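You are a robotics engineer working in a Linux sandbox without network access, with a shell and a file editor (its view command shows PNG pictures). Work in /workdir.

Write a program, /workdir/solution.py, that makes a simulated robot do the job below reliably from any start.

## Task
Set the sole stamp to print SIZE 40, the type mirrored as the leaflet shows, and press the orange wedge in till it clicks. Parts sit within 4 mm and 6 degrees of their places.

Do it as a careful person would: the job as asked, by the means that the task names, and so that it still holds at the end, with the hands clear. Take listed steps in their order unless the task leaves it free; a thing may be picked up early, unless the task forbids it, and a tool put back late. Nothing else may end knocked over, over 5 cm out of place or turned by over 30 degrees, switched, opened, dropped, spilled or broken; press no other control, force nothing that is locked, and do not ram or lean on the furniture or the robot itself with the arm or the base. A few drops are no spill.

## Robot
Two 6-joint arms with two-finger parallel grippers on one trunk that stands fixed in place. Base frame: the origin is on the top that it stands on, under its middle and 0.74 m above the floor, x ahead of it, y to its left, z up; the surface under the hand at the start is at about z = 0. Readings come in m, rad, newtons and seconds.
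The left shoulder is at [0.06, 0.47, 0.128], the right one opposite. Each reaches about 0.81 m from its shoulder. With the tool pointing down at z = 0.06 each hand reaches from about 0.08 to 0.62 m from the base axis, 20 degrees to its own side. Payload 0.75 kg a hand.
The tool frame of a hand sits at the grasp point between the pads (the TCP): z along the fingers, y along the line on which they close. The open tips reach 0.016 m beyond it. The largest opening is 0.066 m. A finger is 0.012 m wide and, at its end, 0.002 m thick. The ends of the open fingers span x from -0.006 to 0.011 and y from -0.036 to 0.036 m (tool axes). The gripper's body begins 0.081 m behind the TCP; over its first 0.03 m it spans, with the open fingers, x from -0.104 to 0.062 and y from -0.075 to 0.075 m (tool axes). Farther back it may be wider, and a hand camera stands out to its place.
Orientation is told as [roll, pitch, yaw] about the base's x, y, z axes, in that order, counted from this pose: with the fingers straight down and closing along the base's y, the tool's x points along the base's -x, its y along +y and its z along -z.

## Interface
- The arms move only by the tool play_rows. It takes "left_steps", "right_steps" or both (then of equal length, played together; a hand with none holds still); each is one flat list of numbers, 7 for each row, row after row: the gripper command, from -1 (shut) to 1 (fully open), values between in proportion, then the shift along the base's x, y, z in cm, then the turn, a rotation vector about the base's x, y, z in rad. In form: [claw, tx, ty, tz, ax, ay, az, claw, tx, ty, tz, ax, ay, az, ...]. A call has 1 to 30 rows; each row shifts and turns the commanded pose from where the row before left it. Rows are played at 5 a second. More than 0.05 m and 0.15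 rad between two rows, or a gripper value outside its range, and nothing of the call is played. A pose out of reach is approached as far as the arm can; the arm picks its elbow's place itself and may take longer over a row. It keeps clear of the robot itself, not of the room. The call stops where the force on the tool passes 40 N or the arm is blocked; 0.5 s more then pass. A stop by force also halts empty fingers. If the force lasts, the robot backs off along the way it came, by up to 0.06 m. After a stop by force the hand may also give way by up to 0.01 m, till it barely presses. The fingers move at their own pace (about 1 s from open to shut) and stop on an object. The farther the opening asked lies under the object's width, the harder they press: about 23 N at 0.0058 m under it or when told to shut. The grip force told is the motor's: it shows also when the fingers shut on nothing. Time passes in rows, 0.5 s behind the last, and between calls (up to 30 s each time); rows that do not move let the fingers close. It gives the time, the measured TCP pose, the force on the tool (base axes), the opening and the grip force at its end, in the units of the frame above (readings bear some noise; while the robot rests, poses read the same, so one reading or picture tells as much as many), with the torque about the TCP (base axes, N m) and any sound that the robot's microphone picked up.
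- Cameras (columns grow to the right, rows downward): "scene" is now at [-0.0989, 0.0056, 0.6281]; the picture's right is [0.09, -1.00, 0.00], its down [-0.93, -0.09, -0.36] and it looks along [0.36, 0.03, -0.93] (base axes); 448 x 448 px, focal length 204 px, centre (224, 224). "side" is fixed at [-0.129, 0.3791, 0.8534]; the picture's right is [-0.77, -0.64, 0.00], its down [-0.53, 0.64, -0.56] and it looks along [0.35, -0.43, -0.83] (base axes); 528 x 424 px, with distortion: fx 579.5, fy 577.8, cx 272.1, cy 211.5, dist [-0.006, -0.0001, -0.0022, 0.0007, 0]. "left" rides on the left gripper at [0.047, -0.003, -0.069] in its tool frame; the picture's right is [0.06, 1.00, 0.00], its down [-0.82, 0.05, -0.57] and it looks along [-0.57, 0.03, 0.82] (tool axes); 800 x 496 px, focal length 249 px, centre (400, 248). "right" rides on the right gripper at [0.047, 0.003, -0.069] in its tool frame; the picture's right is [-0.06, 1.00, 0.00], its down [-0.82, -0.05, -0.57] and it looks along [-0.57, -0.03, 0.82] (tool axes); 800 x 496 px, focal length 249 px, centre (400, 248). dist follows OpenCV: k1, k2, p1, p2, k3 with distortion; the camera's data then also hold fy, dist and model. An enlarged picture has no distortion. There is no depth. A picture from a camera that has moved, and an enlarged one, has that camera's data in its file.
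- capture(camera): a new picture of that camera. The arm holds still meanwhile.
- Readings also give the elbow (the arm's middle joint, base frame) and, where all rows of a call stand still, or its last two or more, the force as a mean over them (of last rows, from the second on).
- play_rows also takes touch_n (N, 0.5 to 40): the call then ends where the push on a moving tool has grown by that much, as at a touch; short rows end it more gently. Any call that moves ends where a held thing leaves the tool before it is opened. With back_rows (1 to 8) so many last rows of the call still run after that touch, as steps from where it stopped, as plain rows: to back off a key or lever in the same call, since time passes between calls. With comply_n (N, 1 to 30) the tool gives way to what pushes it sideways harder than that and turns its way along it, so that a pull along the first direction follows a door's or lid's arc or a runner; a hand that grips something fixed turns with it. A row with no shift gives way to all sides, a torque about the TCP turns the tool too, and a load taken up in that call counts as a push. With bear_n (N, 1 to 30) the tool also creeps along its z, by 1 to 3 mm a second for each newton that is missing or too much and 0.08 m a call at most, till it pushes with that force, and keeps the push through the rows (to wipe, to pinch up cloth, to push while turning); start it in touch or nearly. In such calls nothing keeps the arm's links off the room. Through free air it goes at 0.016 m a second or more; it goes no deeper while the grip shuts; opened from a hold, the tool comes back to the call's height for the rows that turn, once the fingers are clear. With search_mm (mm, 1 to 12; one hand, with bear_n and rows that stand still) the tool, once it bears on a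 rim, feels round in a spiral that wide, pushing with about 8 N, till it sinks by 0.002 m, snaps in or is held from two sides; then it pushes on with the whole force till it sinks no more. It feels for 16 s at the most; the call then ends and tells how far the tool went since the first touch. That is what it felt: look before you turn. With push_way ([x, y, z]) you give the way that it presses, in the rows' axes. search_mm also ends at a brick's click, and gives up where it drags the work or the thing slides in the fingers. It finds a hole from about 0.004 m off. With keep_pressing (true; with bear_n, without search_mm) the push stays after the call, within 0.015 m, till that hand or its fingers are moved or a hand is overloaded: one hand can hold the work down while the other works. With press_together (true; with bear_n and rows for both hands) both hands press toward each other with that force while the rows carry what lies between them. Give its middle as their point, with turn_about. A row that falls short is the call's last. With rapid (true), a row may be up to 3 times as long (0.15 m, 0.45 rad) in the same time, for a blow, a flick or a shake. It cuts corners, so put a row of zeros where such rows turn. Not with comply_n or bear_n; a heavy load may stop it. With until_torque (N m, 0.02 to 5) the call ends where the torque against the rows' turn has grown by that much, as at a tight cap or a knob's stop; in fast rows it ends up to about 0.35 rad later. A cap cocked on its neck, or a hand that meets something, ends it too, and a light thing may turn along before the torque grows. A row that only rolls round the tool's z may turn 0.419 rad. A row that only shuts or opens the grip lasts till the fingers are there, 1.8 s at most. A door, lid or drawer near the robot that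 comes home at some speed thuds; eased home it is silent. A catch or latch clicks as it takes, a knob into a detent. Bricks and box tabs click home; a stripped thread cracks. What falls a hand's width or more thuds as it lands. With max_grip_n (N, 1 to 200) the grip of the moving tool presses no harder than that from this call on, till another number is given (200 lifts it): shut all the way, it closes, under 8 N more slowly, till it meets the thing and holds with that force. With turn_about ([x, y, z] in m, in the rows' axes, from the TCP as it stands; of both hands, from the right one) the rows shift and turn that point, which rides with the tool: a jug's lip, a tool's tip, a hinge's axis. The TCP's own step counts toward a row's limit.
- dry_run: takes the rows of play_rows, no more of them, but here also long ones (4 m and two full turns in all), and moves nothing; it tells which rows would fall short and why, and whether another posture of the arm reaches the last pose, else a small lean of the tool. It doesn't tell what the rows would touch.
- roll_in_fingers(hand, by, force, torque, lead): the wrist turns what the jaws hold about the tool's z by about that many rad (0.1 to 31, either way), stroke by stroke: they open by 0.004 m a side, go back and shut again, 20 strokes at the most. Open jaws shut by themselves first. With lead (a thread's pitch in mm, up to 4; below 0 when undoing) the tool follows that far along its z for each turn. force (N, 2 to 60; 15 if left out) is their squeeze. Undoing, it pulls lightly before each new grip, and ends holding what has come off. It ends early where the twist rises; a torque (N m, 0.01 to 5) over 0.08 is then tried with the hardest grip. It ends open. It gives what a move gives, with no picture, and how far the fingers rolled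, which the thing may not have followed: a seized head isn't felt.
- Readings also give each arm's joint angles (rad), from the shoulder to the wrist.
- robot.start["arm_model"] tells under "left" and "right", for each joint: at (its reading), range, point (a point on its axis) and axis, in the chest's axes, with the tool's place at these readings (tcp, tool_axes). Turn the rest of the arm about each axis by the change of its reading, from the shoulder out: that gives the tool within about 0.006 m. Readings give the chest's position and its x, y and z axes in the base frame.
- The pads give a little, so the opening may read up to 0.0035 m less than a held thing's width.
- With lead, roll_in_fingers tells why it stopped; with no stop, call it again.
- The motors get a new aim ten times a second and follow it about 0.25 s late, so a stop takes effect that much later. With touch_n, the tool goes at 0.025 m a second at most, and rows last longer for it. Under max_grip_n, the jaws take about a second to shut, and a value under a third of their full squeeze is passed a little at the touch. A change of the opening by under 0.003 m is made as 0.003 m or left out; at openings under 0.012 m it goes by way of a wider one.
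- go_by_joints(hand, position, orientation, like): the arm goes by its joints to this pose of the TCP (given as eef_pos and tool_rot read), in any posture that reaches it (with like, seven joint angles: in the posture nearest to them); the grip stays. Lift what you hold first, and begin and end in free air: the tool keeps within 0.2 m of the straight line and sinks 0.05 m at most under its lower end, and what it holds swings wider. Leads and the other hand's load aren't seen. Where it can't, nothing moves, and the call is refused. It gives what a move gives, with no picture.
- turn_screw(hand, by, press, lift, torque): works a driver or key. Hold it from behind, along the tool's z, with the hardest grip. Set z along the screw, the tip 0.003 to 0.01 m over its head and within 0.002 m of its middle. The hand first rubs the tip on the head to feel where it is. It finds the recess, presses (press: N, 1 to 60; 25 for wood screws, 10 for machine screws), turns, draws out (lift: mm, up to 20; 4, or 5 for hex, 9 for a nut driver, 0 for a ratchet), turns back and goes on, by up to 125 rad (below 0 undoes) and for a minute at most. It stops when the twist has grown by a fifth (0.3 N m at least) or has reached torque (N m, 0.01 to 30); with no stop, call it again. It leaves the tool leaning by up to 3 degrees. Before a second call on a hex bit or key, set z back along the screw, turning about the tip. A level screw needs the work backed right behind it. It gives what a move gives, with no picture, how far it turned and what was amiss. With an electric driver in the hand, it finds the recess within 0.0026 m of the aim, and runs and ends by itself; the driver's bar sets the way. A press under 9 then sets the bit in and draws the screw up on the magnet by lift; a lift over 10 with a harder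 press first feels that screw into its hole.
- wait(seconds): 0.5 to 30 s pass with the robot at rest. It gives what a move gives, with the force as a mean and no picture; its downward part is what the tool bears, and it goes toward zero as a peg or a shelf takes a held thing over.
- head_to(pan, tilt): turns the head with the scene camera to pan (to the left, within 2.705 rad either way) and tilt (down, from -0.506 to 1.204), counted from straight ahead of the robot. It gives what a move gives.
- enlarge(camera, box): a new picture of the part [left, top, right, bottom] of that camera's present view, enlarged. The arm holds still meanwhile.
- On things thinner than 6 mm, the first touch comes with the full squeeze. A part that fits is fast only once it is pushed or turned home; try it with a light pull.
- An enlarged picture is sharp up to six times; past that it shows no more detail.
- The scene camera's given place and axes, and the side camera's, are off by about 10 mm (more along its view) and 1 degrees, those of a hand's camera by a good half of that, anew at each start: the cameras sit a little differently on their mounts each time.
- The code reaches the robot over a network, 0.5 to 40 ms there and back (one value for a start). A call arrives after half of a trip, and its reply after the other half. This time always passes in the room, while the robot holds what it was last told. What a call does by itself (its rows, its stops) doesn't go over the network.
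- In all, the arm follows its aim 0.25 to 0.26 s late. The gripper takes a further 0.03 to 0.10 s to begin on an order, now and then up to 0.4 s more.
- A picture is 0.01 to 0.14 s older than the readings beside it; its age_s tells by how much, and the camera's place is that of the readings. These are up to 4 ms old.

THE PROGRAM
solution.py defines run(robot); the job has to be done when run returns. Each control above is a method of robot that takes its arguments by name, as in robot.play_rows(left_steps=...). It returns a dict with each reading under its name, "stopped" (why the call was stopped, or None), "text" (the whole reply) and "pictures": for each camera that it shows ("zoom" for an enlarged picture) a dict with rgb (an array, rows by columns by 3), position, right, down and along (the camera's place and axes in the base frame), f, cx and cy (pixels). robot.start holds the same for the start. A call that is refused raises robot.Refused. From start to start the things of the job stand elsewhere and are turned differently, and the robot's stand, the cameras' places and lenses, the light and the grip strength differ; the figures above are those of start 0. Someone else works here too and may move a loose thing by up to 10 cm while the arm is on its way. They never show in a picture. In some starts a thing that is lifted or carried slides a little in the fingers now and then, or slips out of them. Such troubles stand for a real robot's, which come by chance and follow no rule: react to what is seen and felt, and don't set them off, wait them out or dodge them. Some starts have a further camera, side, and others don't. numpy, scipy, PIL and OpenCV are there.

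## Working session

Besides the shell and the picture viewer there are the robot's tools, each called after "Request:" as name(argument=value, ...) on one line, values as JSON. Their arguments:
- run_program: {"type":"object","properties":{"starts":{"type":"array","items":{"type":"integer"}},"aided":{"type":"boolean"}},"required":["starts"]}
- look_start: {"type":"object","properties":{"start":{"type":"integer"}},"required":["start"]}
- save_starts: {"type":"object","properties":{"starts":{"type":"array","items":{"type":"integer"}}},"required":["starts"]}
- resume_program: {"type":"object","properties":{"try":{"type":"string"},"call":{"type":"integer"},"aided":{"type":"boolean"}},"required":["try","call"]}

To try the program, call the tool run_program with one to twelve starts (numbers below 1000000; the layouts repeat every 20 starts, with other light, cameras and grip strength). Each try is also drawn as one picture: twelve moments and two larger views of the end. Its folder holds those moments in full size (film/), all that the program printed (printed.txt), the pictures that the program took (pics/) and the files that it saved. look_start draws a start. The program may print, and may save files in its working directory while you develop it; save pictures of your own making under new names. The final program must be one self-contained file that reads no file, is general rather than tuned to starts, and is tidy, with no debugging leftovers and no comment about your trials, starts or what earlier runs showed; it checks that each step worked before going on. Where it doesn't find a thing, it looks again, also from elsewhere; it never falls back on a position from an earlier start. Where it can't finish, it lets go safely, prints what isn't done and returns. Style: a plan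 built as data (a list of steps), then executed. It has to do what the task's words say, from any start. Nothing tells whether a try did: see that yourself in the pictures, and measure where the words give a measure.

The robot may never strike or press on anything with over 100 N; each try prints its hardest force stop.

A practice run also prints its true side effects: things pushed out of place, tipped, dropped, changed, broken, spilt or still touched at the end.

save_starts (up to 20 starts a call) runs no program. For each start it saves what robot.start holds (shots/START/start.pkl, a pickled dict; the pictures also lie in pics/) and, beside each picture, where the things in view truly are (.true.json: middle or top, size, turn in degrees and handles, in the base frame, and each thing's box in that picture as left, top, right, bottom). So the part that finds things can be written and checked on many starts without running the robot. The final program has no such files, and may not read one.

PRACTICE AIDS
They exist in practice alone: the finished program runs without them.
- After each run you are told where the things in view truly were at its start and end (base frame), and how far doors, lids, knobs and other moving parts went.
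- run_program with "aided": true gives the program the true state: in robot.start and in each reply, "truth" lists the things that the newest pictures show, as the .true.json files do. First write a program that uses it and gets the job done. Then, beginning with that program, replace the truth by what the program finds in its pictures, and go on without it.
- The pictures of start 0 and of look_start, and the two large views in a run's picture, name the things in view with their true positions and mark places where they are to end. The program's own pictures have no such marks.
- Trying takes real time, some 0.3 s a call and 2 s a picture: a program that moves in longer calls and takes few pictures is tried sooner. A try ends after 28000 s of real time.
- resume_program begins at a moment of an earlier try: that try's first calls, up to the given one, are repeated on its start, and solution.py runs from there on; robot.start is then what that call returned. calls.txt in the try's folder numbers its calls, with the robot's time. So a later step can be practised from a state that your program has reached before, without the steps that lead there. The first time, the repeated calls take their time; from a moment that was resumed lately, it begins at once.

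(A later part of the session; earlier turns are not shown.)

```bash
cd /workdir && cat src/f_pieces.py src/g_world.py
```

```text
# ---------------------------------------------------------------- telling the pieces apart

@dataclass
class Reading:
    """One way to understand what a shot shows: this part at this pose."""

    part: Part
    T: np.ndarray
    score: float


KINDS = {"brass": [part for part in PARTS.values() if len(part.strokes)],
         "orange": [PARTS["wedge"]], "grey": [PARTS["spacer"]]}
BLANKS = {"brass": [Body(block((-half, -11, -13), (half, 11, 13)).corners, BRASS) for half in (6, 7.8, 9.6)],
          "orange": [Body(PARTS["wedge"].corners * (1, 1, end), ORANGE) for end in (1, -1)],
          "grey": [Body(PARTS["spacer"].solids[0].corners, None)]}
QUARTER_TURNS = sorted((pose(np.round(R)) for R in Rotation.create_group("O").as_matrix()), key=np.trace)[::-1]
LEVELS = (0, BOARD.height, HOLDER.height - HOLDER.slot[2], HOLDER.tab.high[2] + HOLDER.height, HOLDER.height)


def kind_of(part):
    return next(kind for kind, parts in KINDS.items() if part in parts)


def upward(T):
    """The signed axis of a block that points up most nearly."""
    k = np.argmax(np.abs(T[2, :3]))
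    return np.eye(3)[k] * np.sign(T[2, k])


def lean(T):
    return angle(T[:3, :3] @ upward(T), Z)


def levelled(T):
    return pose(turn_onto(T[:3, :3] @ upward(T), Z) @ T[:3, :3], T[:3, 3])


def steadied(T):
    """T levelled, unless it leans more than a fit can be off."""
    return levelled(T) if lean(T) < 6 * DEG else T


def lowest(solid, T):
    return apply(T, solid.corners)[:, 2].min()


def alike(part, A, B, within=25 * DEG):
    """Whether two poses turn a part the same way, as far as that can matter."""
    relative = A[:3, :3].T @ B[:3, :3]
    sideways = abs(relative[0, 0]) if part.two_way else relative[0, 0]
    return min(sideways, relative[2, 2]) > np.cos(within)


def resting_poses(solid, T, eye, floor):
    """T moved along the line of sight to each level on which the solid can lie."""
    sight, found = T[:3, 3] - eye, []
    for level in LEVELS:
        resting = shifted(T, sight * (level - lowest(solid, T)) / sight[2])
        inner = apply(resting, solid.corners * (1 - 3 * MM / solid.high))
        under = floor(inner)
        if np.all(under < inner[:, 2]) and (not found or under.max() > level - 1 * MM):
            found.append(resting)
    return found or [T]


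def come_to_rest(solid, T, eye, floor):
    return min(resting_poses(solid, T, eye, floor), key=lambda resting: norm(resting[:3, 3] - T[:3, 3]))


def leaning(T, floor):
    """The poses in which a block at T would lean on a step of the floor, or along a groove in it."""
    bearings = np.arange(0, 360, 15) * DEG
    heights = floor(T[:3, 3] + 18 * MM * np.array([rot(Z * a) @ X for a in bearings]))
    step, groove = (heights @ np.exp(1j * waves * bearings) for waves in (1, 2))
    ways = [np.angle(step)] * int(abs(step) > 5 * MM)
    ways += [np.angle(-groove) / 2, np.angle(-groove) / 2 + np.pi] * int(abs(groove) > 70 * MM)
    return [nudged(T, np.r_[0, 0, 0, rot(Z * way) @ Y * -20 * DEG]) for way in ways]


def rest_prior(tilt=1 * DEG):
    return stiffness((0.02, 0.02, 2 * MM), (tilt, tilt, 20 * DEG))


def glyph_mismatch(shot, part, T, others=()):
    """How badly the thin dark marks on a type's faces agree with its glyph, from 0 to 1."""
    eye = apply(inv(T), shot.eye)
    grid = np.mgrid[-1:1:21j, -1:1:21j].reshape(2, -1).T
    wrong = total = 1e-9
    for axis in range(3):
        side = np.sign(eye[axis])
        points = np.insert(grid, axis, side, axis=1) * (part.size / 2 - 1.3 * MM * (np.arange(3) != axis))
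        sight = unit(eye - points.mean(axis=0))
        shown = shot.shows(apply(T, points), others)
        if side * sight[axis] < 0.2 or shown.sum() < 40:
            continue
        level = sample(shot.log, shot.project(apply(T, points))[None])[0, :, :2].mean(axis=1)
        bright = np.percentile(level[shown], 80)
        level = np.where(shown, np.minimum(level, bright), bright).reshape(21, 21)
        reach = 3.2 * MM / (side * sight[axis]) / np.delete(part.size / 20, axis)
        around = cv2.morphologyEx(level, cv2.MORPH_CLOSE, np.ones(2 * reach.astype(int) + 1))
        points, dark = points[shown], np.clip(((around - level).ravel()[shown] - 0.15) / 0.35, 0, 1)
        expected = np.zeros(len(points))
        if axis == 2 and side > 0:
            flat = [p - (p @ sight)[..., None] * sight for p in (points, *part.strokes.transpose(1, 0, 2))]
            blur = 0.3 * MM + 1.5 / shot.scale_at(T[:3, 3])
            expected = np.clip(0.5 + (part.STROKE - segment_distance(*flat).min(axis=1)) / blur, 0, 1)
        weight = 1.0 if axis == 2 else 0.4
        wrong += weight * np.sum((dark - expected) ** 2)
        total += weight * len(points)
    return wrong / total


def judged(shot, part, fit, others=()):
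    """A fit as a reading, scored by its edges and by its glyph."""
    marks = glyph_mismatch(shot, part, fit.T, others) if len(part.strokes) else 0
    return Reading(part, fit.T, fit.support - 2 * marks)


def polished(shot, reading, others, T):
    """A weak reading after a wider search for its edges round T, where that betters it."""
    if reading.score > 0.55:
        return reading
    fit = locate(shot, reading.part, steadied(T), rest_prior(), 4 * MM, 0, 0, others, keep=2)
    return max(reading, judged(shot, reading.part, fit, others), key=lambda reading: reading.score)


def read_box(shot, kind, size, T, prior, others=()):
    """The readings, best first, of a block of about this size at T."""
    found = []
    step = np.clip(1.2 * MM * shot.scale_at(T[:3, 3]), 2.5, 7)
    for part in KINDS[kind]:
        tried = []
        for quarter in QUARTER_TURNS:
            start = T @ quarter
            fits = np.abs(np.abs(quarter[:3, :3]) @ part.size - size).max() < 3.2 * MM
            if fits and not any(alike(part, start, other) for other in tried):
                tried.append(start)
                fit = refine(shot, part, start, prior, (step, 0.6 * step, 2), others)
                found.append(judged(shot, part, fit, others))
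    return sorted(found, key=lambda reading: -reading.score)


def silhouette_starts(shot, kind, votes, point):
    """Blocks near a point, lying every way, whose silhouettes gather most votes."""
    zoom, centre = 1.2 / MM / shot.scale_at(point), shot.project(point)
    patch = cv2.warpAffine(votes, np.column_stack([zoom * np.eye(2), 48 - zoom * centre]), (97, 97))
    starts = []
    for R in (np.eye(3), rot(X * np.pi / 2), rot(Y * np.pi / 2)):
        tried = []
        for blank, yaw in itertools.product(BLANKS[kind], np.arange(0, 180, 10) * DEG):
            T = pose(rot(Z * yaw) @ R, point)
            corners = 16 * (zoom * (shot.project(apply(T, blank.corners)) - centre) + 30)
            template = cv2.fillConvexPoly(np.zeros((61, 61), np.float32),
                                          cv2.convexHull(corners.astype(np.int32)), 1, shift=4)
            _, score, _, where = cv2.minMaxLoc(cv2.matchTemplate(patch, template, cv2.TM_CCORR))
            T[:3, 3] = shot.on_level(centre + (np.array(where) - 18) / zoom, point[2])
            tried.append((score, yaw, blank, T))
        kept = []
        for start in sorted(tried, key=lambda start: -start[0]):
            if len(kept) < 4 and all(abs(wrap(2 * (start[1] - other[1]))) > 30 * DEG for other in kept):
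                kept.append(start)
        starts += kept
    best = max(start[0] for start in starts)
    return [(blank, T) for score, _, blank, T in starts if score > 0.7 * best]


def read_blob(shot, kind, votes, point, floor, others=()):
    """The readings, best first, of the piece that a blob of votes round a point shows."""
    step = np.clip(2.5 * MM * shot.scale_at(point), 4, 14)
    boxes = []
    for blank, flat in silhouette_starts(shot, kind, votes, point):
        starts = [(T, 1 * DEG) for T in resting_poses(blank, flat, shot.eye, floor)]
        starts += [(resting_poses(blank, T, shot.eye, floor)[0], 12 * DEG) for T in leaning(flat, floor)]
        for T, tilt in starts:
            fit = refine(shot, blank, T, rest_prior(tilt), (step, step, 0.6 * step, 0.4 * step, 2), others,
                         stretchy=kind == "brass")
            if tilt < 2 * DEG or lean(fit.T) > 8 * DEG:
                boxes.append((fit.support, 2 * blank.high * (fit.stretch, 1, 1), tilt,
                              come_to_rest(blank, fit.T, shot.eye, floor)))
    found, tried = [], []
    for support, size, tilt, T in sorted(boxes, key=lambda box: -box[0]):
        shape = T[:3, :3] * size @ T[:3, :3].T
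        if support > 0.3 and len(tried) < 3 and all(np.abs(shape - other).max() > 1.2 * MM for other in tried):
            tried.append(shape)
            readings = read_box(shot, kind, size, T, rest_prior(tilt), others)
            found += [polished(shot, reading, others, reading.T) for reading in readings[:2]] + readings[2:]
    for reading in found:
        reading.score -= 0.08 * (lean(reading.T) > 6 * DEG)
    return sorted(found, key=lambda reading: -reading.score)


def thickest(shot, mask, least=3.3 * MM):
    """The point over the table at which a mask is thickest, or None where it is too thin for a piece."""
    depth = cv2.distanceTransform(np.pad(mask, 1).astype(np.uint8), cv2.DIST_L2, 3)[1:-1, 1:-1]
    _, radius, _, pixel = cv2.minMaxLoc(depth)
    point = shot.on_level(np.array(pixel), 0.015)
    return point if radius > least * shot.scale_at(point) else None


def piece_masks(shot, point):
    """The masks of the three kinds of piece, with the glyphs filled in at the scale of that point."""
    masks = hues(shot)
    masks["brass"] = morph(masks["brass"], cv2.MORPH_CLOSE, 4 * MM * shot.scale_at(point))
    return {kind: masks[kind] for kind in KINDS}


def specks(mask, area):
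    """The mask without its blobs of more than this area."""
    _, labels, stats, _ = cv2.connectedComponentsWithStats(morph(mask, cv2.MORPH_OPEN, 3).astype(np.uint8))
    return (labels > 0) & (stats[labels, cv2.CC_STAT_AREA] < area)


def seems_there(shot, masks, piece):
    """Whether a piece's upper face shows in its colour, or lies outside the shot."""
    up = upward(piece.T)
    points = (box_corners(-piece.model.size, piece.model.size) * (1 - abs(up)) / 5 + up * piece.model.size / 2)
    pixels = shot.project(apply(piece.T, points))
    mask = masks[kind_of(piece.model)].astype(np.float32)
    return not shot.inside(pixels).all() or sample(mask, pixels[None]).mean() > 0.55


# ---------------------------------------------------------------- what is where

@dataclass(eq=False)
class Thing:
    model: object
    T: np.ndarray

    def move_to(self, T):
        self.T = T


def on_table(model, T):
    return level_pose(*T[:2, 3], model.height, heading(T))


def place_of(name):
    """Where the middle of a part belongs along the slot when the row is tight."""
    before = sum(PARTS[other].size[0] for other in ROW[:ROW.index(name)])
    return before + PARTS[name].size[0] / 2 - HOLDER.slot[0]


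class Piece(Thing):
    """A loose block with all the readings that it may have; model and T are those of the likeliest."""

    def __init__(self, readings):
        super().__init__(readings[0].part, readings[0].T)
        self.readings, self.looks = readings, 0

    def move_to(self, T):
        motion = T @ inv(self.T)
        for reading in self.readings:
            reading.T = motion @ reading.T
        self.T = T

    def score(self, part):
        return max((reading.score for reading in self.readings if reading.part is part), default=-1.0)

    def lead(self):
        """By how much its name beats any other."""
        return self.score(self.model) - max(self.score(part) for part in PARTS.values() if part is not self.model)

    def take_name(self, part):
        best = max((reading for reading in self.readings if reading.part is part), key=lambda reading: reading.score)
        self.model, self.T = part, best.T

    def take_readings(self, readings):
        """Take new readings, marking down those that the earlier ones spoke against; a tie changes nothing."""
        best = max(old.score for old in self.readings)
        for new in readings:
            earlier = [old.score for old in self.readings if old.part is new.part and alike(new.part, old.T, new.T)]
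            new.score += 0.6 * max(max(earlier, default=0) - best, -0.3)
            new.score += 0.04 * (new.part is self.model and alike(new.part, self.T, new.T))
        self.readings = readings
        self.take_name(max(readings, key=lambda reading: reading.score).part)


class World:
    CLEAR_LEAD = 0.15
    UNCALIBRATED = 30 * MM

    def __init__(self):
        self.holder = self.leaflet = None
        self.boards, self.pieces = [], []
        self.doubt = self.UNCALIBRATED

    def floor(self, points):
        """The heights of the table, the boards or the holder under these points."""
        heights = np.zeros(len(points))
        for thing in (self.holder, *self.boards):
            local = apply(inv(thing.T), points)[:, :2]
            for solid in thing.model.solids:
                over = np.all((local > solid.low[:2]) & (local < solid.high[:2]), axis=1)
                heights = np.maximum(heights, over * (thing.model.height + solid.high[2]))
        return heights

    def at_rest(self, part, T, eye):
        """A fitted pose made to agree with gravity, as far as a view from eye leaves its tilt and depth open."""
        T = steadied(T)
        rise = (self.holder.T[2, 3] - HOLDER.height) * Z * (self.floor(T[None, :3, 3])[0] > BOARD.height)
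        resting = shifted(come_to_rest(part, shifted(T, -rise), eye - rise, self.floor), rise)
        return resting if norm(resting[:3, 3] - T[:3, 3]) < 0.04 * norm(T[:3, 3] - eye) else T

    def possible(self, readings, eye, piece=None):
        """The readings brought to rest, without those that reach well into another piece."""
        others = Obstacles([Placed(TABLE, pose(p=-Z))] + [Placed(other.model, other.T, -3 * MM)
                                                          for other in self.pieces if other is not piece])
        readings = [replace(reading, T=self.at_rest(reading.part, reading.T, eye)) for reading in readings]
        return [reading for reading in readings if others.clearance([Placed(reading.part, reading.T)]) > 0]

    def obstacles(self, without=None):
        return Obstacles([Placed(TABLE, np.eye(4))]
                         + [Placed(solid, self.leaflet.T, 12 * MM + self.doubt) for solid in LEAFLET.solids]
                         + [Placed(solid, thing.T) for thing in (self.holder, *self.boards, *self.pieces)
                            if thing is not without for solid in thing.model.solids])

    def covers(self, thing):
        """The bodies near a thing that may hide parts of it."""
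        near = [(piece.model, piece.T, 0.3 * MM) for piece in self.pieces
                if piece is not thing and norm(piece.T[:3, 3] - thing.T[:3, 3]) < 0.13]
        if isinstance(thing.model, Part):
            near += [(solid, other.T, -0.8 * MM) for other in (self.holder, *self.boards)
                     if norm(other.T[:3, 3] - thing.T[:3, 3]) < 0.16 for solid in other.model.solids]
        return near

    def at_holder(self, piece):
        return self.floor(piece.T[None, :3, 3])[0] > BOARD.height

    def in_holder(self, piece):
        return inv(self.holder.T) @ piece.T

    def in_slot(self):
        return [piece for piece in self.pieces if lowest(piece.model, self.in_holder(piece)) < -3 * MM
                and np.all(np.abs(self.in_holder(piece)[:2, 3]) < HOLDER.slot[:2])]

    def seated(self, piece):
        """Whether a piece stands on the slot's floor, the right way round and near its place in the row."""
        if piece is None or piece.model.name not in ROW:
            return False
        relative, part = self.in_holder(piece), piece.model
        x, y, z = relative[:3, 3] - (place_of(part.name), 0, part.size[2] / 2 - HOLDER.slot[2])
        return (alike(part, relative, np.eye(4), 6 * DEG) and -3.5 * MM < x < 7 * MM and abs(y) < 3 * MM
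                and -4.5 * MM < z < (9 * MM if part.name == "wedge" else 3.5 * MM))

    def move_holder(self, T):
        """The holder takes along what stands in its slot."""
        riders = [(piece, self.in_holder(piece)) for piece in self.in_slot()]
        self.holder.T = T
        for piece, relative in riders:
            piece.move_to(self.holder.T @ relative)

    def name_pieces(self):
        """Share out the names so that no two pieces bear the same."""
        parts = list(PARTS.values())
        scores = np.array([[piece.score(part) for part in parts] for piece in self.pieces]).reshape(-1, len(parts))
        for row, column in zip(*linear_sum_assignment(scores, maximize=True)):
            if scores[row, column] > -1:
                self.pieces[row].take_name(parts[column])

    def piece(self, name):
        named = [piece for piece in self.pieces if piece.model.name == name]
        return max(named, key=lambda piece: piece.score(piece.model), default=None)

    def sure_of(self, piece):
        """Whether no reading comes near that would have the piece handled otherwise."""
        taken = [other.model for other in self.pieces if other is not piece and other.lead() > self.CLEAR_LEAD]
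        spins = [np.eye(4)] if upward(piece.T)[2] else [np.eye(4), pose(rot(Z * np.pi))]
        rivals = [reading.score for reading in piece.readings
                  if reading.part not in taken + [piece.model] or reading.part is piece.model
                  and not any(alike(piece.model, piece.T @ spin, reading.T) for spin in spins)]
        return piece.score(piece.model) - max([0.3, *rivals]) > self.CLEAR_LEAD


# ---------------------------------------------------------------- calibration

@dataclass
class Sighting:
    """A fit of a landmark, or of the fingers if thing is None, made with the camera assumed to be there."""

    viewer: object
    q: np.ndarray
    thing: Thing
    camera: np.ndarray
    T: np.ndarray
    weights: np.ndarray


class Calibration:
    """Finds the errors of the arms and the cameras, and the landmarks' places, that suit all sightings."""

    def __init__(self):
        self.sightings = []

    def add(self, viewer, thing, shot, fit):
        sway = np.vstack([np.cross(np.eye(3), fit.T[:3, 3] - shot.eye).T, np.eye(3)])
        wobble = 0.004 if thing is not None and viewer.q is not None else 0.0005
        floor = np.diag(np.r_[[0.4 * MM] * 3, 0.008, 0.008, 0.002] if thing else [0.15 * MM] * 3 + [0.002] * 3) ** 2
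        weights = np.linalg.inv(np.linalg.cholesky(fit.covariance + wobble ** 2 * sway @ sway.T + floor))
        self.sightings.append(Sighting(viewer, viewer.q, thing, shot.camera, fit.T, weights))

    def solve(self):
        """Update all errors and places; gives each sighting's misfit, in units of its own spread."""
        viewers = list(dict.fromkeys(seen.viewer for seen in self.sightings))
        things = list(dict.fromkeys(seen.thing for seen in self.sightings if seen.thing))
        blocks = [viewer.errors for viewer in viewers] + [(*thing.T[:2, 3], heading(thing.T)) for thing in things]
        cuts = np.cumsum([len(values) for values in blocks])[:-1]

        def unpack(x):
            values = np.split(x, cuts)
            places = [level_pose(*place[:2], thing.model.height, place[2])
                      for thing, place in zip(things, values[len(viewers):])]
            return dict(zip(viewers, values)), dict(zip(things, places))

        def misfits(x):
            errors, places = unpack(x)
            rows = []
            for seen in self.sightings:
                own = errors[seen.viewer]
                T = places[seen.thing] if seen.thing else seen.viewer.tool(seen.q, own)
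                rows.append(seen.weights @ difference(seen.camera @ inv(seen.viewer.camera(seen.q, own)) @ T, seen.T))
            return np.concatenate(rows + [errors[viewer] / viewer.ERROR_SPREAD for viewer in viewers])

        solution = least_squares(misfits, np.concatenate(blocks), method="lm", ftol=1e-3)
        errors, places = unpack(solution.x)
        for viewer in viewers:
            viewer.errors = errors[viewer]
        for thing in things:
            thing.T = places[thing]
        return np.linalg.norm(solution.fun[:6 * len(self.sightings)].reshape(-1, 6), axis=1)

    def drop_outliers(self):
        while (misfits := self.solve()).max() > 4.5:
            if self.sightings.pop(misfits.argmax()).thing is None:
                raise Trouble("the views of the landmarks and of the fingers disagree")
```

```bash
cd /workdir && cat src/h_planner.py
```

```text
# ---------------------------------------------------------------- planning grips and ways

CRUISE = 62 * MM
LEAST_ROOM, GOOD_ROOM, WAY_ROOM = 1.5 * MM, 5 * MM, 8 * MM
ENTRY_GAP, SEAT_LIFT, PAD_GIVE, PRESS_GAP = 4 * MM, 1.5 * MM, 1.5 * MM, 14 * MM


@dataclass
class Grip:
    """A way to hold a part. Its cost counts against the room that it leaves, in the same unit."""

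    arm: Arm
    hold: np.ndarray
    width: float
    opening: float
    cost: float
    new_up: np.ndarray
    target: np.ndarray = None
    into_slot: bool = False


def raised(T, load=None, height=CRUISE):
    """A tool pose lifted till the fingertips and their load are at least this high."""
    low = apply(T, FINGERTIP)[2] if load is None else lowest(load[0], T @ inv(load[1]))
    return shifted(T, Z * max(height - low, 0))


def hand_bodies(arm, q, gap, lift=0.0):
    fore, T = arm.frames(q + arm.misreading(q, arm.errors))
    swept = [(solid, F, 0.0) for solid, F in finger_solids(T, gap)] + [(solid, T, 5 * MM) for solid in HAND_BODY]
    return [Placed(FOREARM, fore, 5 * MM)] + [
        Placed(solid, F, margin, shifted(F, lift * Z) if lift else None) for solid, F, margin in swept]


def keeps_off_body(arm, q, lift=0.0):
    """Whether the robot allows this posture; it keeps the hand, taken as wide open, away from its own body."""
    tool = arm.tool(q)[:2, 3]
    if min(norm(tool), norm(tool - arm.shoulder[:2])) > 0.3:
        return True
    return ROBOT.clearance(hand_bodies(arm, q - arm.misreading(q, arm.errors), arm.WIDEST, lift)) > arm.caution


def room(arm, obstacles, T, gaps, load=None, spare=0.05):
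    """The room that a hand has at T and on its way up from there; below zero if it cannot be there."""
    above = raised(T, load)
    q = arm.joints(T, spare)
    if q is None or arm.joints(above, spare / 2) is None:
        return -1.0
    least, lift = GOOD_ROOM, above[2, 3] - T[2, 3]
    for gap in gaps:
        least = obstacles.clearance(hand_bodies(arm, q, gap, lift), least)
    return least if least < -5 * MM or keeps_off_body(arm, q, lift) else -1.0


class NoWay(Trouble):
    pass


def route(arm, obstacles, goal, load=None):
    """Joint readings that lead up from where the arm is, over everything, and down to the goal.

    Where the arm stands too near something to have such a way, one that draws away from it will do.
    """
    def clearance(q, too_little):
        carried = [Placed(load[0], arm.tool(q) @ inv(load[1]))] if load else []
        return obstacles.clearance(hand_bodies(arm, q, arm.gap) + carried, WAY_ROOM, too_little)

    def clear(q):
        needed = min(at_start + 0.05 * norm(q - start), WAY_ROOM)
        return (min(norm(q - start), norm(q - end)) < 0.05
                or clearance(q, needed) >= needed and keeps_off_body(arm, q))

    home, heights = arm.joints(arm.home), CRUISE + np.array([0, 0.015, 0.04, 0.08, 0.14])
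    for cramped, detour, height in itertools.product((False, True), range(4), heights):
        top = raised(goal, load, height)
        up, down = arm.line(arm.T, raised(arm.T, load, height), 12 * MM), arm.line(top, goal, 12 * MM)
        if up is None and cramped and height == CRUISE:
            up = [arm.q]
        if up is None or down is None or arm.joints(top, -0.04) is None:
            continue
        start, end = up[-1], arm.joints(top, -0.04)
        at_start = clearance(start, -1.0) - 3 * MM if cramped else WAY_ROOM
        vias = ([], [np.r_[start[:3], end[3:]]], [np.r_[end[:3], start[3:]]],
                [np.r_[home[:5], start[5]], np.r_[home[:5], end[5]]])[detour]
        over = [q for a, b in itertools.pairwise([start, *vias, end]) for q in arm.swing(a, b)]
        if all(map(clear, over)):
            return up + over + down
    raise NoWay(f"no free way for the {arm.side} arm")


def hold_at(up, closing, pitch, tip):
    """The tool's pose in a part's frame, its fingertips at tip and pitched about the closing line."""
    R = rot(closing * pitch) @ np.column_stack([np.cross(up, closing), closing, -up])
    return pose(R, tip - R @ FINGERTIP)


def quarters_to_stand(up):
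    return int(round(1 - up[2]))


def free_span(world, piece):
    """The stretch of the slot that is left for a piece behind those that come before it."""
    earlier = ROW[:ROW.index(piece.model.name)]
    low, high = -HOLDER.slot[0], HOLDER.slot[0]
    for other in world.in_slot():
        along = apply(world.in_holder(other), other.model.corners)[:, 0]
        if other.model.name in earlier:
            low = max(low, along.mean() + other.model.size[0] / 2)
        elif other is not piece:
            high = min(high, along.min())
    return low, high


class Planner:
    """Finds the next grip for one piece: straight into the slot, or first to a better place or side."""

    def __init__(self, world, arms, piece, failed=()):
        self.world, self.arms, self.piece, self.part = world, arms, piece, piece.model
        self.failed = failed
        self.obstacles = world.obstacles(without=piece)
        self.seats = list(self.slot_grips())

    def next_grip(self):
        for least, moves in itertools.product((LEAST_ROOM, -1.2 * MM), range(1, 5)):
            grip = self.first_of(moves, self.piece.T, least)
            if grip:
                return grip
        raise Trouble(f"no way to grip the {self.part.name}")

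    def first_of(self, moves, T, least):
        """The first of so many grips that bring the part from T into the slot."""
        up = upward(T)
        if moves == 1:
            return self.best(self.seats, T, least) if up[2] > 0 else None
        groups = [[grip for grip in group if quarters_to_stand(grip.new_up) <= moves - 2]
                  for group in self.moving_grips(up)]
        grips = sorted(filter(None, (self.best(group, T, least) for group in groups)), key=lambda grip: grip.cost)
        tries = itertools.islice(self.set_downs(grips, T, moves == 2), 150 if moves == 2 else 8)
        return next((grip for grip in tries if self.first_of(moves - 1, grip.target, 0.6 * GOOD_ROOM)), None)

    def best(self, grips, T, least):
        """The grip that suits a part at T best; a lack of room, and like grips that failed, add to its cost."""
        chosen = None
        for grip in sorted(grips, key=lambda grip: grip.cost):
            if chosen and grip.cost >= chosen.cost:
                break
            tool = T @ grip.hold
            free = room(grip.arm, self.obstacles, tool, (grip.opening, grip.width), (self.part, grip.hold))
            free -= 3 * MM * sum(close_to(tool, other, 8 * MM, 14 * DEG) for other in self.failed)
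            if free >= least and (chosen is None or grip.cost + GOOD_ROOM - free < chosen.cost):
                chosen = replace(grip, cost=grip.cost + GOOD_ROOM - free)
        return chosen

    def with_openings(self, arm, hold, cost, new_up):
        width = abs(hold[:3, 1]) @ self.part.size
        return [Grip(arm, hold, width, width + 2 * beside, cost + extra, new_up)
                for beside, extra in ((7 * MM, 0), (4 * MM, 1.5 * MM))]

    def slot_grips(self):
        """All grips by which the upright part can be lowered into the slot and slid against its neighbour."""
        size = self.part.size
        low, high = free_span(self.world, self.piece)
        depth = min(size[2] - HOLDER.slot[2] - 3 * MM, 10 * MM)
        for arm, spin, sign, pitch in itertools.product(
                self.arms, (0, np.pi)[:1 + self.part.two_way], (1, -1), np.array([0, 10, -10, 20, -20, 30, -30])):
            seat = self.world.holder.T @ level_pose(low + size[0] / 2, 0, size[2] / 2 - HOLDER.slot[2], spin)
            entry = shifted(seat, self.world.holder.T[:3, 0] * np.clip(high - low - size[0], 0, ENTRY_GAP))
            for aside in np.arange(0, size[0] / 2 - 0.4 * MM, 1 * MM):
                hold = hold_at(Z, sign * Y, pitch * DEG, np.array([aside * np.cos(spin), 0, size[2] / 2 - depth]))
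                if room(arm, self.obstacles, shifted(seat, SEAT_LIFT * Z) @ hold, [size[1] - 2 * PAD_GIVE]) < 1 * MM:
                    continue
                if room(arm, self.obstacles, entry @ hold, [size[1] + 8 * MM], (self.part, hold)) > 0:
                    cost = abs(pitch) / 10 * MM + 0.2 * aside + strain(arm, entry @ hold)
                    yield from (replace(grip, target=seat, into_slot=True)
                                for grip in self.with_openings(arm, hold, cost, Z))
                break

    def moving_grips(self, up):
        """Groups of like grips that carry the part as it lies or give it a quarter turn toward standing."""
        high = abs(up) @ self.part.size
        sides = [sign * axis for axis in np.eye(3) if not axis @ up for sign in (1, -1)]
        for arm, closing in itertools.product(self.arms, sides):
            ahead = np.cross(up, closing)
            long = abs(ahead) @ self.part.size
            middle = self.part.taper / 2 * Z * (1 - abs(up))
            for pitch in (0, 15, -15, 30, -30, 38, 44, -46, -52):
                new_up = up if abs(pitch) <= 30 else -np.sign(pitch) * ahead
                if new_up is up:
                    depth = min(10 * MM, high - 4.5 * MM)
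                    tips = [(depth, 0, 0), (max(depth - 4 * MM, 4 * MM), 0, 2 * MM),
                            (depth, long / 2 - 5 * MM, 1 * MM), (depth, 5 * MM - long / 2, 1 * MM)]
                elif quarters_to_stand(new_up) < quarters_to_stand(up):
                    depth, out = min(high / 2, high - 7 * MM), (new_up @ ahead) * max(long / 2 - 8 * MM, 0)
                    tips = [(depth, 0, 0), (depth, out, 0.5 * MM), (max(depth - 3 * MM, 3 * MM), out, 1.5 * MM)]
                else:
                    continue
                awkward = abs(pitch) / 15 * MM if new_up is up else (pitch != 38) * 0.7 * MM
                awkward += 2 * MM * abs(closing[2])
                group = []
                for depth, aside, cost in tips:
                    tip = up * (high / 2 - depth) + (ahead * aside if aside else middle * abs(ahead))
                    group += self.with_openings(arm, hold_at(up, closing, pitch * DEG, tip), cost + awkward, new_up)
                yield group

    def spots(self, T):
        """Level places with free space round them; first those near T and the slot, and away from the robot."""
        places = np.mgrid[0.08:0.5:0.012, -0.42:0.42:0.012, 0:1].reshape(3, -1).T
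        places[:, 2] = self.world.floor(places)
        fine = places[:, 2] <= BOARD.height
        for way in (rot(Z * a) @ X for a in np.arange(0, 360, 30) * DEG):
            fine &= self.world.floor(places + 0.024 * way) == places[:, 2]
            fine &= self.world.floor(places + 0.04 * way) <= BOARD.height
        for other in self.world.pieces:
            fine &= (np.linalg.norm(places[:, :2] - other.T[:2, 3], axis=1) > 0.05) | (other is self.piece)
        places = places[fine]

        def distances(point):
            return np.linalg.norm(places[:, :2] - point[:2], axis=1)

        costs = distances(T[:3, 3]) + 0.5 * distances(self.world.holder.T[:3, 3])
        for point, radius in [(np.zeros(3), 0.17)] + [(arm.shoulder, 0.25) for arm in self.arms]:
            costs += 2 * np.maximum(radius - distances(point), 0)
        kept = []
        for place in places[np.argsort(costs)]:
            if all(norm(place - other) > 0.03 for other in kept):
                kept.append(place)
                yield place

    def set_downs(self, grips, T, last):
        """The grips, each with a pose on a free spot to which it can bring the part."""
        inserters = {grip.arm for grip in self.seats} if last else self.arms
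        for place in self.spots(T) if grips else ():
            if not any(norm(place[:2] - arm.shoulder[:2]) < 0.63 for arm in inserters):
                continue
            for yaw in np.array([0, 30, -30, 60, -60, 90, -90, 120, -120, 150, -150, 180]) * DEG:
                for grip in grips:
                    R = rot(Z * yaw) @ turn_onto(T[:3, :3] @ grip.new_up, Z) @ T[:3, :3]
                    target = pose(R, place + Z * (abs(grip.new_up) @ self.part.size) / 2)
                    if self.can_set_down(grip, target):
                        yield replace(grip, target=target)
                        break

    def can_set_down(self, grip, target):
        free = room(grip.arm, self.obstacles, target @ grip.hold, [grip.opening], (self.part, grip.hold), 0.12)
        tip_height = lowest(FINGERS[1][0], target @ grip.hold) - lowest(self.part, target)
        return free >= min(0.8 * GOOD_ROOM, tip_height - 0.1 * MM) > 0 and (
            self.obstacles.clearance([Placed(self.part, shifted(target, 5 * MM * Z))]) > 4 * MM)


def strain(arm, T):
    """A cost for postures near full stretch, in which the arm places its tool less well."""
    return max(0.9 - arm.nominal_joints(T)[2], 0) * 3 * MM


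def pressing_holds(world, arms, piece):
    """The arms and tool poses, in a piece's frame and the best first, with which to push on its top."""
    obstacles = world.obstacles(without=piece)
    for pitch in np.array([0, 8, -8, 15, -15, 30, -30]) * DEG:
        holds = [(arm, hold_at(Z, closing, pitch, piece.model.high * Z)) for arm in arms for closing in (Y, -Y)]
        holds = [(arm, hold) for arm, hold in holds if room(arm, obstacles, piece.T @ hold, [PRESS_GAP]) > 3 * MM]
        if holds:
            return sorted(holds, key=lambda item: norm(item[0].joints(piece.T @ item[1]) - item[0].q))
    raise Trouble(f"no hand can press on the {piece.model.name}")


def viewpoint(arm, obstacles, point, bearing, elevation, distance):
    """The tool pose from which the hand's camera sees a point from that side, if the arm can go there."""
    for pitch, lower in np.array([(0, 0), (-20, 12), (15, 0)]) * DEG:
        eye = point + distance * rot(Z * bearing) @ turn(1, lower - elevation) @ X
        R = rot(Z * (bearing + np.pi)) @ FINGERS_DOWN @ turn(1, pitch)
        T = raised(pose(R, eye - R @ arm.nominal_mount[:3, 3]))
        if room(arm, obstacles, T, [arm.WIDEST], spare=0.12) >= GOOD_ROOM:
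            return T
    return None
```

```bash
cd /workdir && cat src/i_looking.py
```

```text
# ---------------------------------------------------------------- looking

WORK_MIDDLE = np.array([0.36, 0, 0])
WIDE_VIEW, NEAR_VIEW = 0.62, 0.21
HEAD_TURNS = ((0.0, 1.0), (0.15, 1.12), (-0.15, 0.9))
FINGER_VIEW_GAP = 43 * MM


class Observer:
    """Keeps the picture of the world up to date, moving the arms to look where that is needed."""

    def __init__(self, robot):
        self.robot = robot
        self.arms = [Arm(robot, side) for side in ("left", "right")]
        self.world = World()
        self.head = None
        self.calibrations = 0

    @staticmethod
    def parked(arm):
        return close_to(arm.T, arm.home, 0.04, 0.15)

    def park(self, arm):
        if not self.parked(arm):
            home = arm.swing(arm.q, arm.joints(arm.home))
            arm.follow(route(arm, self.world.obstacles(), arm.home) if self.world.holder else home)

    def clear_hands(self):
        for arm in self.arms:
            self.park(arm)

    def travel(self, arm, goal, piece=None, hold=None):
        for other in self.arms:
            if other is not arm:
                self.park(other)
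        arm.follow(route(arm, self.world.obstacles(without=piece), goal, piece and (piece.model, hold)))

    def overview(self):
        """Find the leaflet in a wide shot; gives the shot and the fits of the holder and the boards in it."""
        shot = self.head.look(WORK_MIDDLE, WIDE_VIEW)
        leaflet, masks = find_leaflet(shot), hues(shot)
        if leaflet.support > 0.55:
            self.world.leaflet = Thing(LEAFLET, on_table(LEAFLET, leaflet.T))
        elif not self.world.leaflet:
            raise Trouble("the leaflet is not in view")
        beside = ~shot.silhouette(LEAFLET.solids, self.world.leaflet.T)
        holders = find_slabs(shot, HOLDER, (masks["grey"] | masks["brass"]) & beside, (0.17, 0.07))
        return shot, holders[:1], find_slabs(shot, BOARD, masks["brown"] & beside, (0.18, 0.17))

    def calibrate(self):
        """Look at the fingers, the holder and the boards from several sides to learn the robot's errors."""
        world, calibration = self.world, Calibration()
        world.doubt = World.UNCALIBRATED
        self.clear_hands()
        for arm in self.arms:
            arm.errors = np.zeros_like(arm.errors)
        self.head = Head(self.robot, *HEAD_TURNS[self.calibrations % len(HEAD_TURNS)])
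        self.calibrations += 1
        shot, holders, boards = self.overview()
        if not holders:
            raise Trouble("the holder is not in view")
        world.holder, world.boards = Thing(HOLDER, holders[0].T), [Thing(BOARD, fit.T) for fit in boards]
        for thing, fit in zip((world.holder, *world.boards), holders + boards):
            calibration.add(self.head, thing, shot, fit)
        calibration.solve()
        for arm in self.arms:
            self.sight_fingers(arm, calibration)
            views = self.views_round(arm, world.holder, 3)
            for board in sorted(world.boards, key=lambda board: norm(board.T[:3, 3] - arm.shoulder))[:1]:
                views = self.views_round(arm, board, 2 if len(views) == 3 else 3)[::-1] + views
            for thing, T in views:
                self.sight_landmark(arm, thing, T, calibration)
            calibration.drop_outliers()
            if sum(seen.viewer is arm for seen in calibration.sightings) < 4:
                raise Trouble(f"the {arm.side} camera has too few views of the landmarks that agree")
        world.doubt = 0.0

    def calibrated(self):
        return not self.world.doubt

    def sight_fingers(self, arm, calibration):
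        """Find an arm's fingers in its camera's picture, over other ground if the first will not do."""
        arm.open_to(FINGER_VIEW_GAP)
        for spin, least in ((0, 0.82), (0.6, 0.78), (-0.6, 0.7)):
            if spin:
                arm.glide(nudged(arm.home, np.r_[0.04, 0, 0, spin * Z]))
            shot = arm.look(apply(arm.T, 6 * MM * Z), 3.0)
            shot.covers = []
            for farther in (0, 14, -14, 26, -24):
                start = shifted(arm.T, farther * MM * shot.camera[:3, 2])
                fit = locate(shot, Fingers(arm.gap), start, stiffness(0.012, 1.5 * DEG), 0.02, 0, 0.08, keep=5)
                if fit.support > least:
                    arm.opening = arm.WIDEST
                    calibration.add(arm, None, shot, fit)
                    calibration.solve()
                    return
        raise Trouble(f"the {arm.side} fingers were not made out")

    def views_round(self, arm, thing, count):
        """Up to so many tool poses, far apart in their roll, from which to look at a landmark."""
        obstacles = self.world.obstacles()
        for elevation in (68 * DEG, 52 * DEG):
            views = [viewpoint(arm, obstacles, thing.T[:3, 3], bearing, elevation, 0.24)
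                     for bearing in np.arange(0, 360, 20) * DEG]
            views = [T for T in views if T is not None and abs(arm.joints(T)[5]) < 2.3]
            if len(views) >= count:
                break
        views.sort(key=lambda T: arm.joints(T)[5])
        picks = np.linspace(0, len(views) - 1, min(count, len(views))).round().astype(int)
        return [(thing, views[k]) for k in picks]

    def sight_landmark(self, arm, thing, T, calibration):
        self.travel(arm, T)
        shot = arm.look(thing.T[:3, 3], 1.7)
        fit = locate(shot, thing.model, thing.T, stiffness(0.03, 4 * DEG), 0.04, 6 * DEG, 0.08, keep=4)
        if fit.support > 0.55 and fit.seen > 0.5:
            calibration.add(arm, thing, shot, fit)
            calibration.solve()

    def survey(self):
        """Bring the landmarks up to date, forget the pieces that have gone and read the new ones."""
        world = self.world
        self.clear_hands()
        shot, holders, boards = self.overview()
        kept = refine(shot, HOLDER, world.holder.T, LEVEL_PRIOR, (5, 4, 3, 2, 2), world.covers(world.holder))
        holder = max([kept, *holders], key=lambda fit: fit.support + 0.1 * (fit is kept))
        if holder.support > 0.5 and not close_to(on_table(HOLDER, holder.T), world.holder.T, 5 * MM, 2 * DEG):
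            world.move_holder(on_table(HOLDER, holder.T))
        for board in world.boards:
            for fit in sorted(boards, key=lambda fit: norm(fit.T[:2, 3] - board.T[:2, 3]))[:1]:
                if 4 * MM < norm(fit.T[:2, 3] - board.T[:2, 3]) < 0.15:
                    board.T = on_table(BOARD, fit.T)
        masks = piece_masks(shot, WORK_MIDDLE)
        world.pieces = [piece for piece in world.pieces if world.seated(piece) or seems_there(shot, masks, piece)]
        points = np.array([point for _, _, point in self.blobs(shot, 0)]).reshape(-1, 3)
        while len(points):
            first = points[np.argmin(points[:, 1])]
            near = np.abs(points - first - (0, 0.09, 0))[:, 1] < 0.1
            near &= points[:, 0] < points[near, 0].min() + 0.22
            self.scan(self.head.look((points[near].min(axis=0) + points[near].max(axis=0)) / 2, NEAR_VIEW))
            points = points[~near]

    def blobs(self, shot, border):
        """The kind, votes and place of each blob that no known thing accounts for, as the reading goes on."""
        world = self.world
        middle = shot.on_level(shot.size / 2, 0)
        masks = piece_masks(shot, middle)
        masks["brass"] &= ~shot.silhouette([HOLDER.strip], world.holder.T, 2 * MM)
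        masks["grey"] = specks(masks["grey"] & ~shot.silhouette(HOLDER.solids, world.holder.T, 3 * MM),
                               (45 * MM * shot.scale_at(middle)) ** 2)
        screens = [(solid, world.leaflet.T, 0.01) for solid in LEAFLET.solids]
        for kind, mask in masks.items():
            passed = np.zeros(mask.shape, np.uint8)
            while kind == "brass" or not world.piece(KINDS[kind][0].name):
                known = np.zeros_like(mask)
                for piece in world.pieces:
                    known |= shot.silhouette([piece.model], piece.T, 2 * MM)
                point = thickest(shot, mask & ~known & (passed == 0))
                if point is None:
                    break
                pixel, scale = shot.project(point), shot.scale_at(point)
                cv2.circle(passed, [int(v) for v in pixel], int(11 * MM * scale) + 1, 1, -1)
                if (-0.1 < point[0] < 0.6 and abs(point[1]) < 0.58 and shot.inside(pixel, border * scale)
                        and shot.shows(point[None], screens)[0]):
                    yield kind, np.where(known, 0, 2 * mask - 1).astype(np.float32), point

    def scan(self, shot):
        """Add the pieces that a shot shows and that are not known yet."""
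        for kind, votes, point in self.blobs(shot, 18 * MM):
            others = self.world.covers(Thing(KINDS[kind][0], pose(p=point)))
            readings = self.world.possible(read_blob(shot, kind, votes, point, self.world.floor, others), shot.eye)
            if readings and readings[0].score > (0.6 if kind == "grey" else 0.35):
                self.world.pieces.append(Piece(readings))
        self.world.name_pieces()

    def search(self, name):
        """Look over the table, with the head's camera and then with the hands', till a part shows up."""
        self.survey()
        places = [np.array([x, y, 0]) for y in (0.1, -0.1, 0.3, -0.3, 0.5, -0.5) for x in (0.36, 0.14)]
        for place in places:
            if not self.world.piece(name):
                self.scan(self.head.look(place, NEAR_VIEW))
        for place, bearings in itertools.product(places, ((0, 60, -60, 120), (180, -120, 90, -90))):
            view = None if self.world.piece(name) else self.find_view(place, np.array(bearings) * DEG, 65 * DEG, 0.25)
            if view:
                self.travel(*view)
                self.scan(view[0].look(place, 1.5))
        if not self.world.piece(name):
            raise Trouble(f"the {name} is nowhere to be seen")

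    def find_view(self, point, bearings, elevation, distance):
        """An arm and a tool pose from which its camera sees a point from the first bearing that can be had."""
        obstacles = self.world.obstacles()
        nearest_first = sorted(self.arms, key=lambda arm: norm(arm.shoulder - point))
        for bearing, arm in itertools.product(bearings, nearest_first):
            T = viewpoint(arm, obstacles, point, bearing, elevation, distance)
            if T is not None:
                return arm, T
        return None

    def inspect(self, piece):
        """Take a close look at a doubtful piece; a type that lies is looked in the face."""
        lying = not upward(piece.T)[2]
        face = np.arctan2(piece.T[1, 2], piece.T[0, 2]) if lying else heading(piece.T)
        bearings = face + (np.array([0, 25, -25, 50, -50, 180, 140, -140, 90, -90]) + 20 * piece.looks) * DEG
        piece.looks += 1
        elevation, distance = (48 * DEG, 0.17) if lying and len(piece.model.strokes) else (62 * DEG, 0.15)
        view = self.find_view(piece.T[:3, 3], bearings, elevation, distance)
        if view:
            view[0].opening = Arm.WIDEST
            self.travel(*view)
            self.examine(view[0], piece)

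    def refit_holder(self, shot):
        """Take the holder's pose as this shot has it, so that what the hand does next agrees with the shot.

        A shift counts against a fit, since a view along the slot may show neither end.
        """
        T, others = self.world.holder.T, self.world.covers(self.world.holder)
        prior = stiffness((0.01, 0.01, 3 * MM), (0.5 * DEG, 0.5 * DEG, 3 * DEG))
        step = 2.5 * MM * shot.scale_at(T[:3, 3])
        fits = [refine(shot, HOLDER, T, prior, (step, step, 0.6 * step, 3, 2), others)]
        fits += [locate(shot, HOLDER, T, prior, radius, 0, 0, others) for radius in (3 * MM, 12 * MM)]
        fit = max(fits, key=lambda fit: fit.support - 0.02 * norm(fit.T[:3, 3] - T[:3, 3]) / MM)
        if fit.support < 0.5:
            raise Trouble("the holder is not where it was")
        self.world.move_holder(fit.T)

    def examine(self, arm, piece):
        """Read a piece, and refit its neighbours, from where the hand is."""
        world = self.world
        shot = arm.look(piece.T[:3, 3], 1.8 if world.at_holder(piece) else 2.5)
        if world.at_holder(piece):
            self.refit_holder(shot)
        if not world.seated(piece) or self.belies(shot, piece):
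            self.reread(shot, piece)
        for other in world.pieces:
            if other is not piece and norm(other.T[:3, 3] - piece.T[:3, 3]) < 0.06:
                self.belies(shot, other)
        self.scan(shot)

    def belies(self, shot, piece):
        """Refit a piece close to where it is thought to be; tells whether the shot speaks against that."""
        part, others = piece.model, self.world.covers(piece)
        outline = Outline(shot, part, piece.T, others)
        if len(outline.points) < 0.3 * outline.expected:
            return False
        step = 2.5 * MM * shot.scale_at(piece.T[:3, 3])
        fit = refine(shot, part, piece.T, rest_prior(), (step, step, 0.6 * step, 3, 2), others)
        best = polished(shot, judged(shot, part, fit, others), others, piece.T)
        if best.score < (0.55 if kind_of(part) == "grey" else 0.38):
            return True
        for reading in self.world.possible([best], shot.eye, piece):
            piece.move_to(reading.T)
        return False

    def reread(self, shot, piece):
        """Read a piece anew near where it is thought to be; if it is not there, forget it."""
        world, kind = self.world, kind_of(piece.model)
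        others, prior = world.covers(piece), rest_prior(12 * DEG if lean(piece.T) > 5 * DEG else 1.5 * DEG)
        radius = 5 * MM if world.at_holder(piece) else 12 * MM
        fit = locate(shot, piece.model, piece.T, prior, radius, 8 * DEG, 0, others)
        readings = read_box(shot, kind, piece.model.size, fit.T, prior, others) if fit.support > 0.3 else []
        if not readings or readings[0].score < 0.5:
            votes = 2 * piece_masks(shot, piece.T[:3, 3])[kind].astype(np.float32) - 1
            for solid, T, _ in others:
                votes[shot.silhouette([solid], T) & isinstance(solid, Part)] = 0
            readings += read_blob(shot, kind, votes, piece.T[:3, 3], world.floor, others)
        readings = world.possible(readings, shot.eye, piece)
        if max((reading.score for reading in readings), default=0) < 0.3:
            world.pieces.remove(piece)
            raise Trouble(f"the {piece.model.name} is not where it was")
        piece.take_readings(readings)

    @staticmethod
    def refit_load(shot, tool, part, hold):
        """The hold as a shot shows it; a part often slides between the pads, but seldom swivels."""
        def prior(swivel):
            spread = stiffness((4 * MM, 0.6 * MM, 3 * MM), (1 * DEG, swivel, 1 * DEG))
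            return spread @ np.kron(np.eye(2), tool[:3, :3].T)

        def best_of(fits):
            return max((judged(shot, part, fit) for fit in fits), key=lambda reading: reading.score)

        held, pivot, firm, loose = tool @ inv(hold), tool @ pose(p=FINGERTIP), prior(2 * DEG), prior(8 * DEG)
        best = best_of([refine(shot, part, held, firm), locate(shot, part, held, firm, 6 * MM, 0, 0)])
        if best.score < 0.5:
            starts = [pivot @ pose(turn(1, swivel * DEG)) @ inv(pivot) @ held
                      for swivel in (0, 15, -15, 30, -30, 50, -50)]
            swivelled = best_of(locate(shot, part, start, loose, 6 * MM, 0, 0) for start in starts)
            best = swivelled if swivelled.score > best.score + 0.33 else best
        if best.score < 0.25:
            raise Trouble(f"the {part.name} was not made out between the fingers")
        return inv(best.T) @ tool
```

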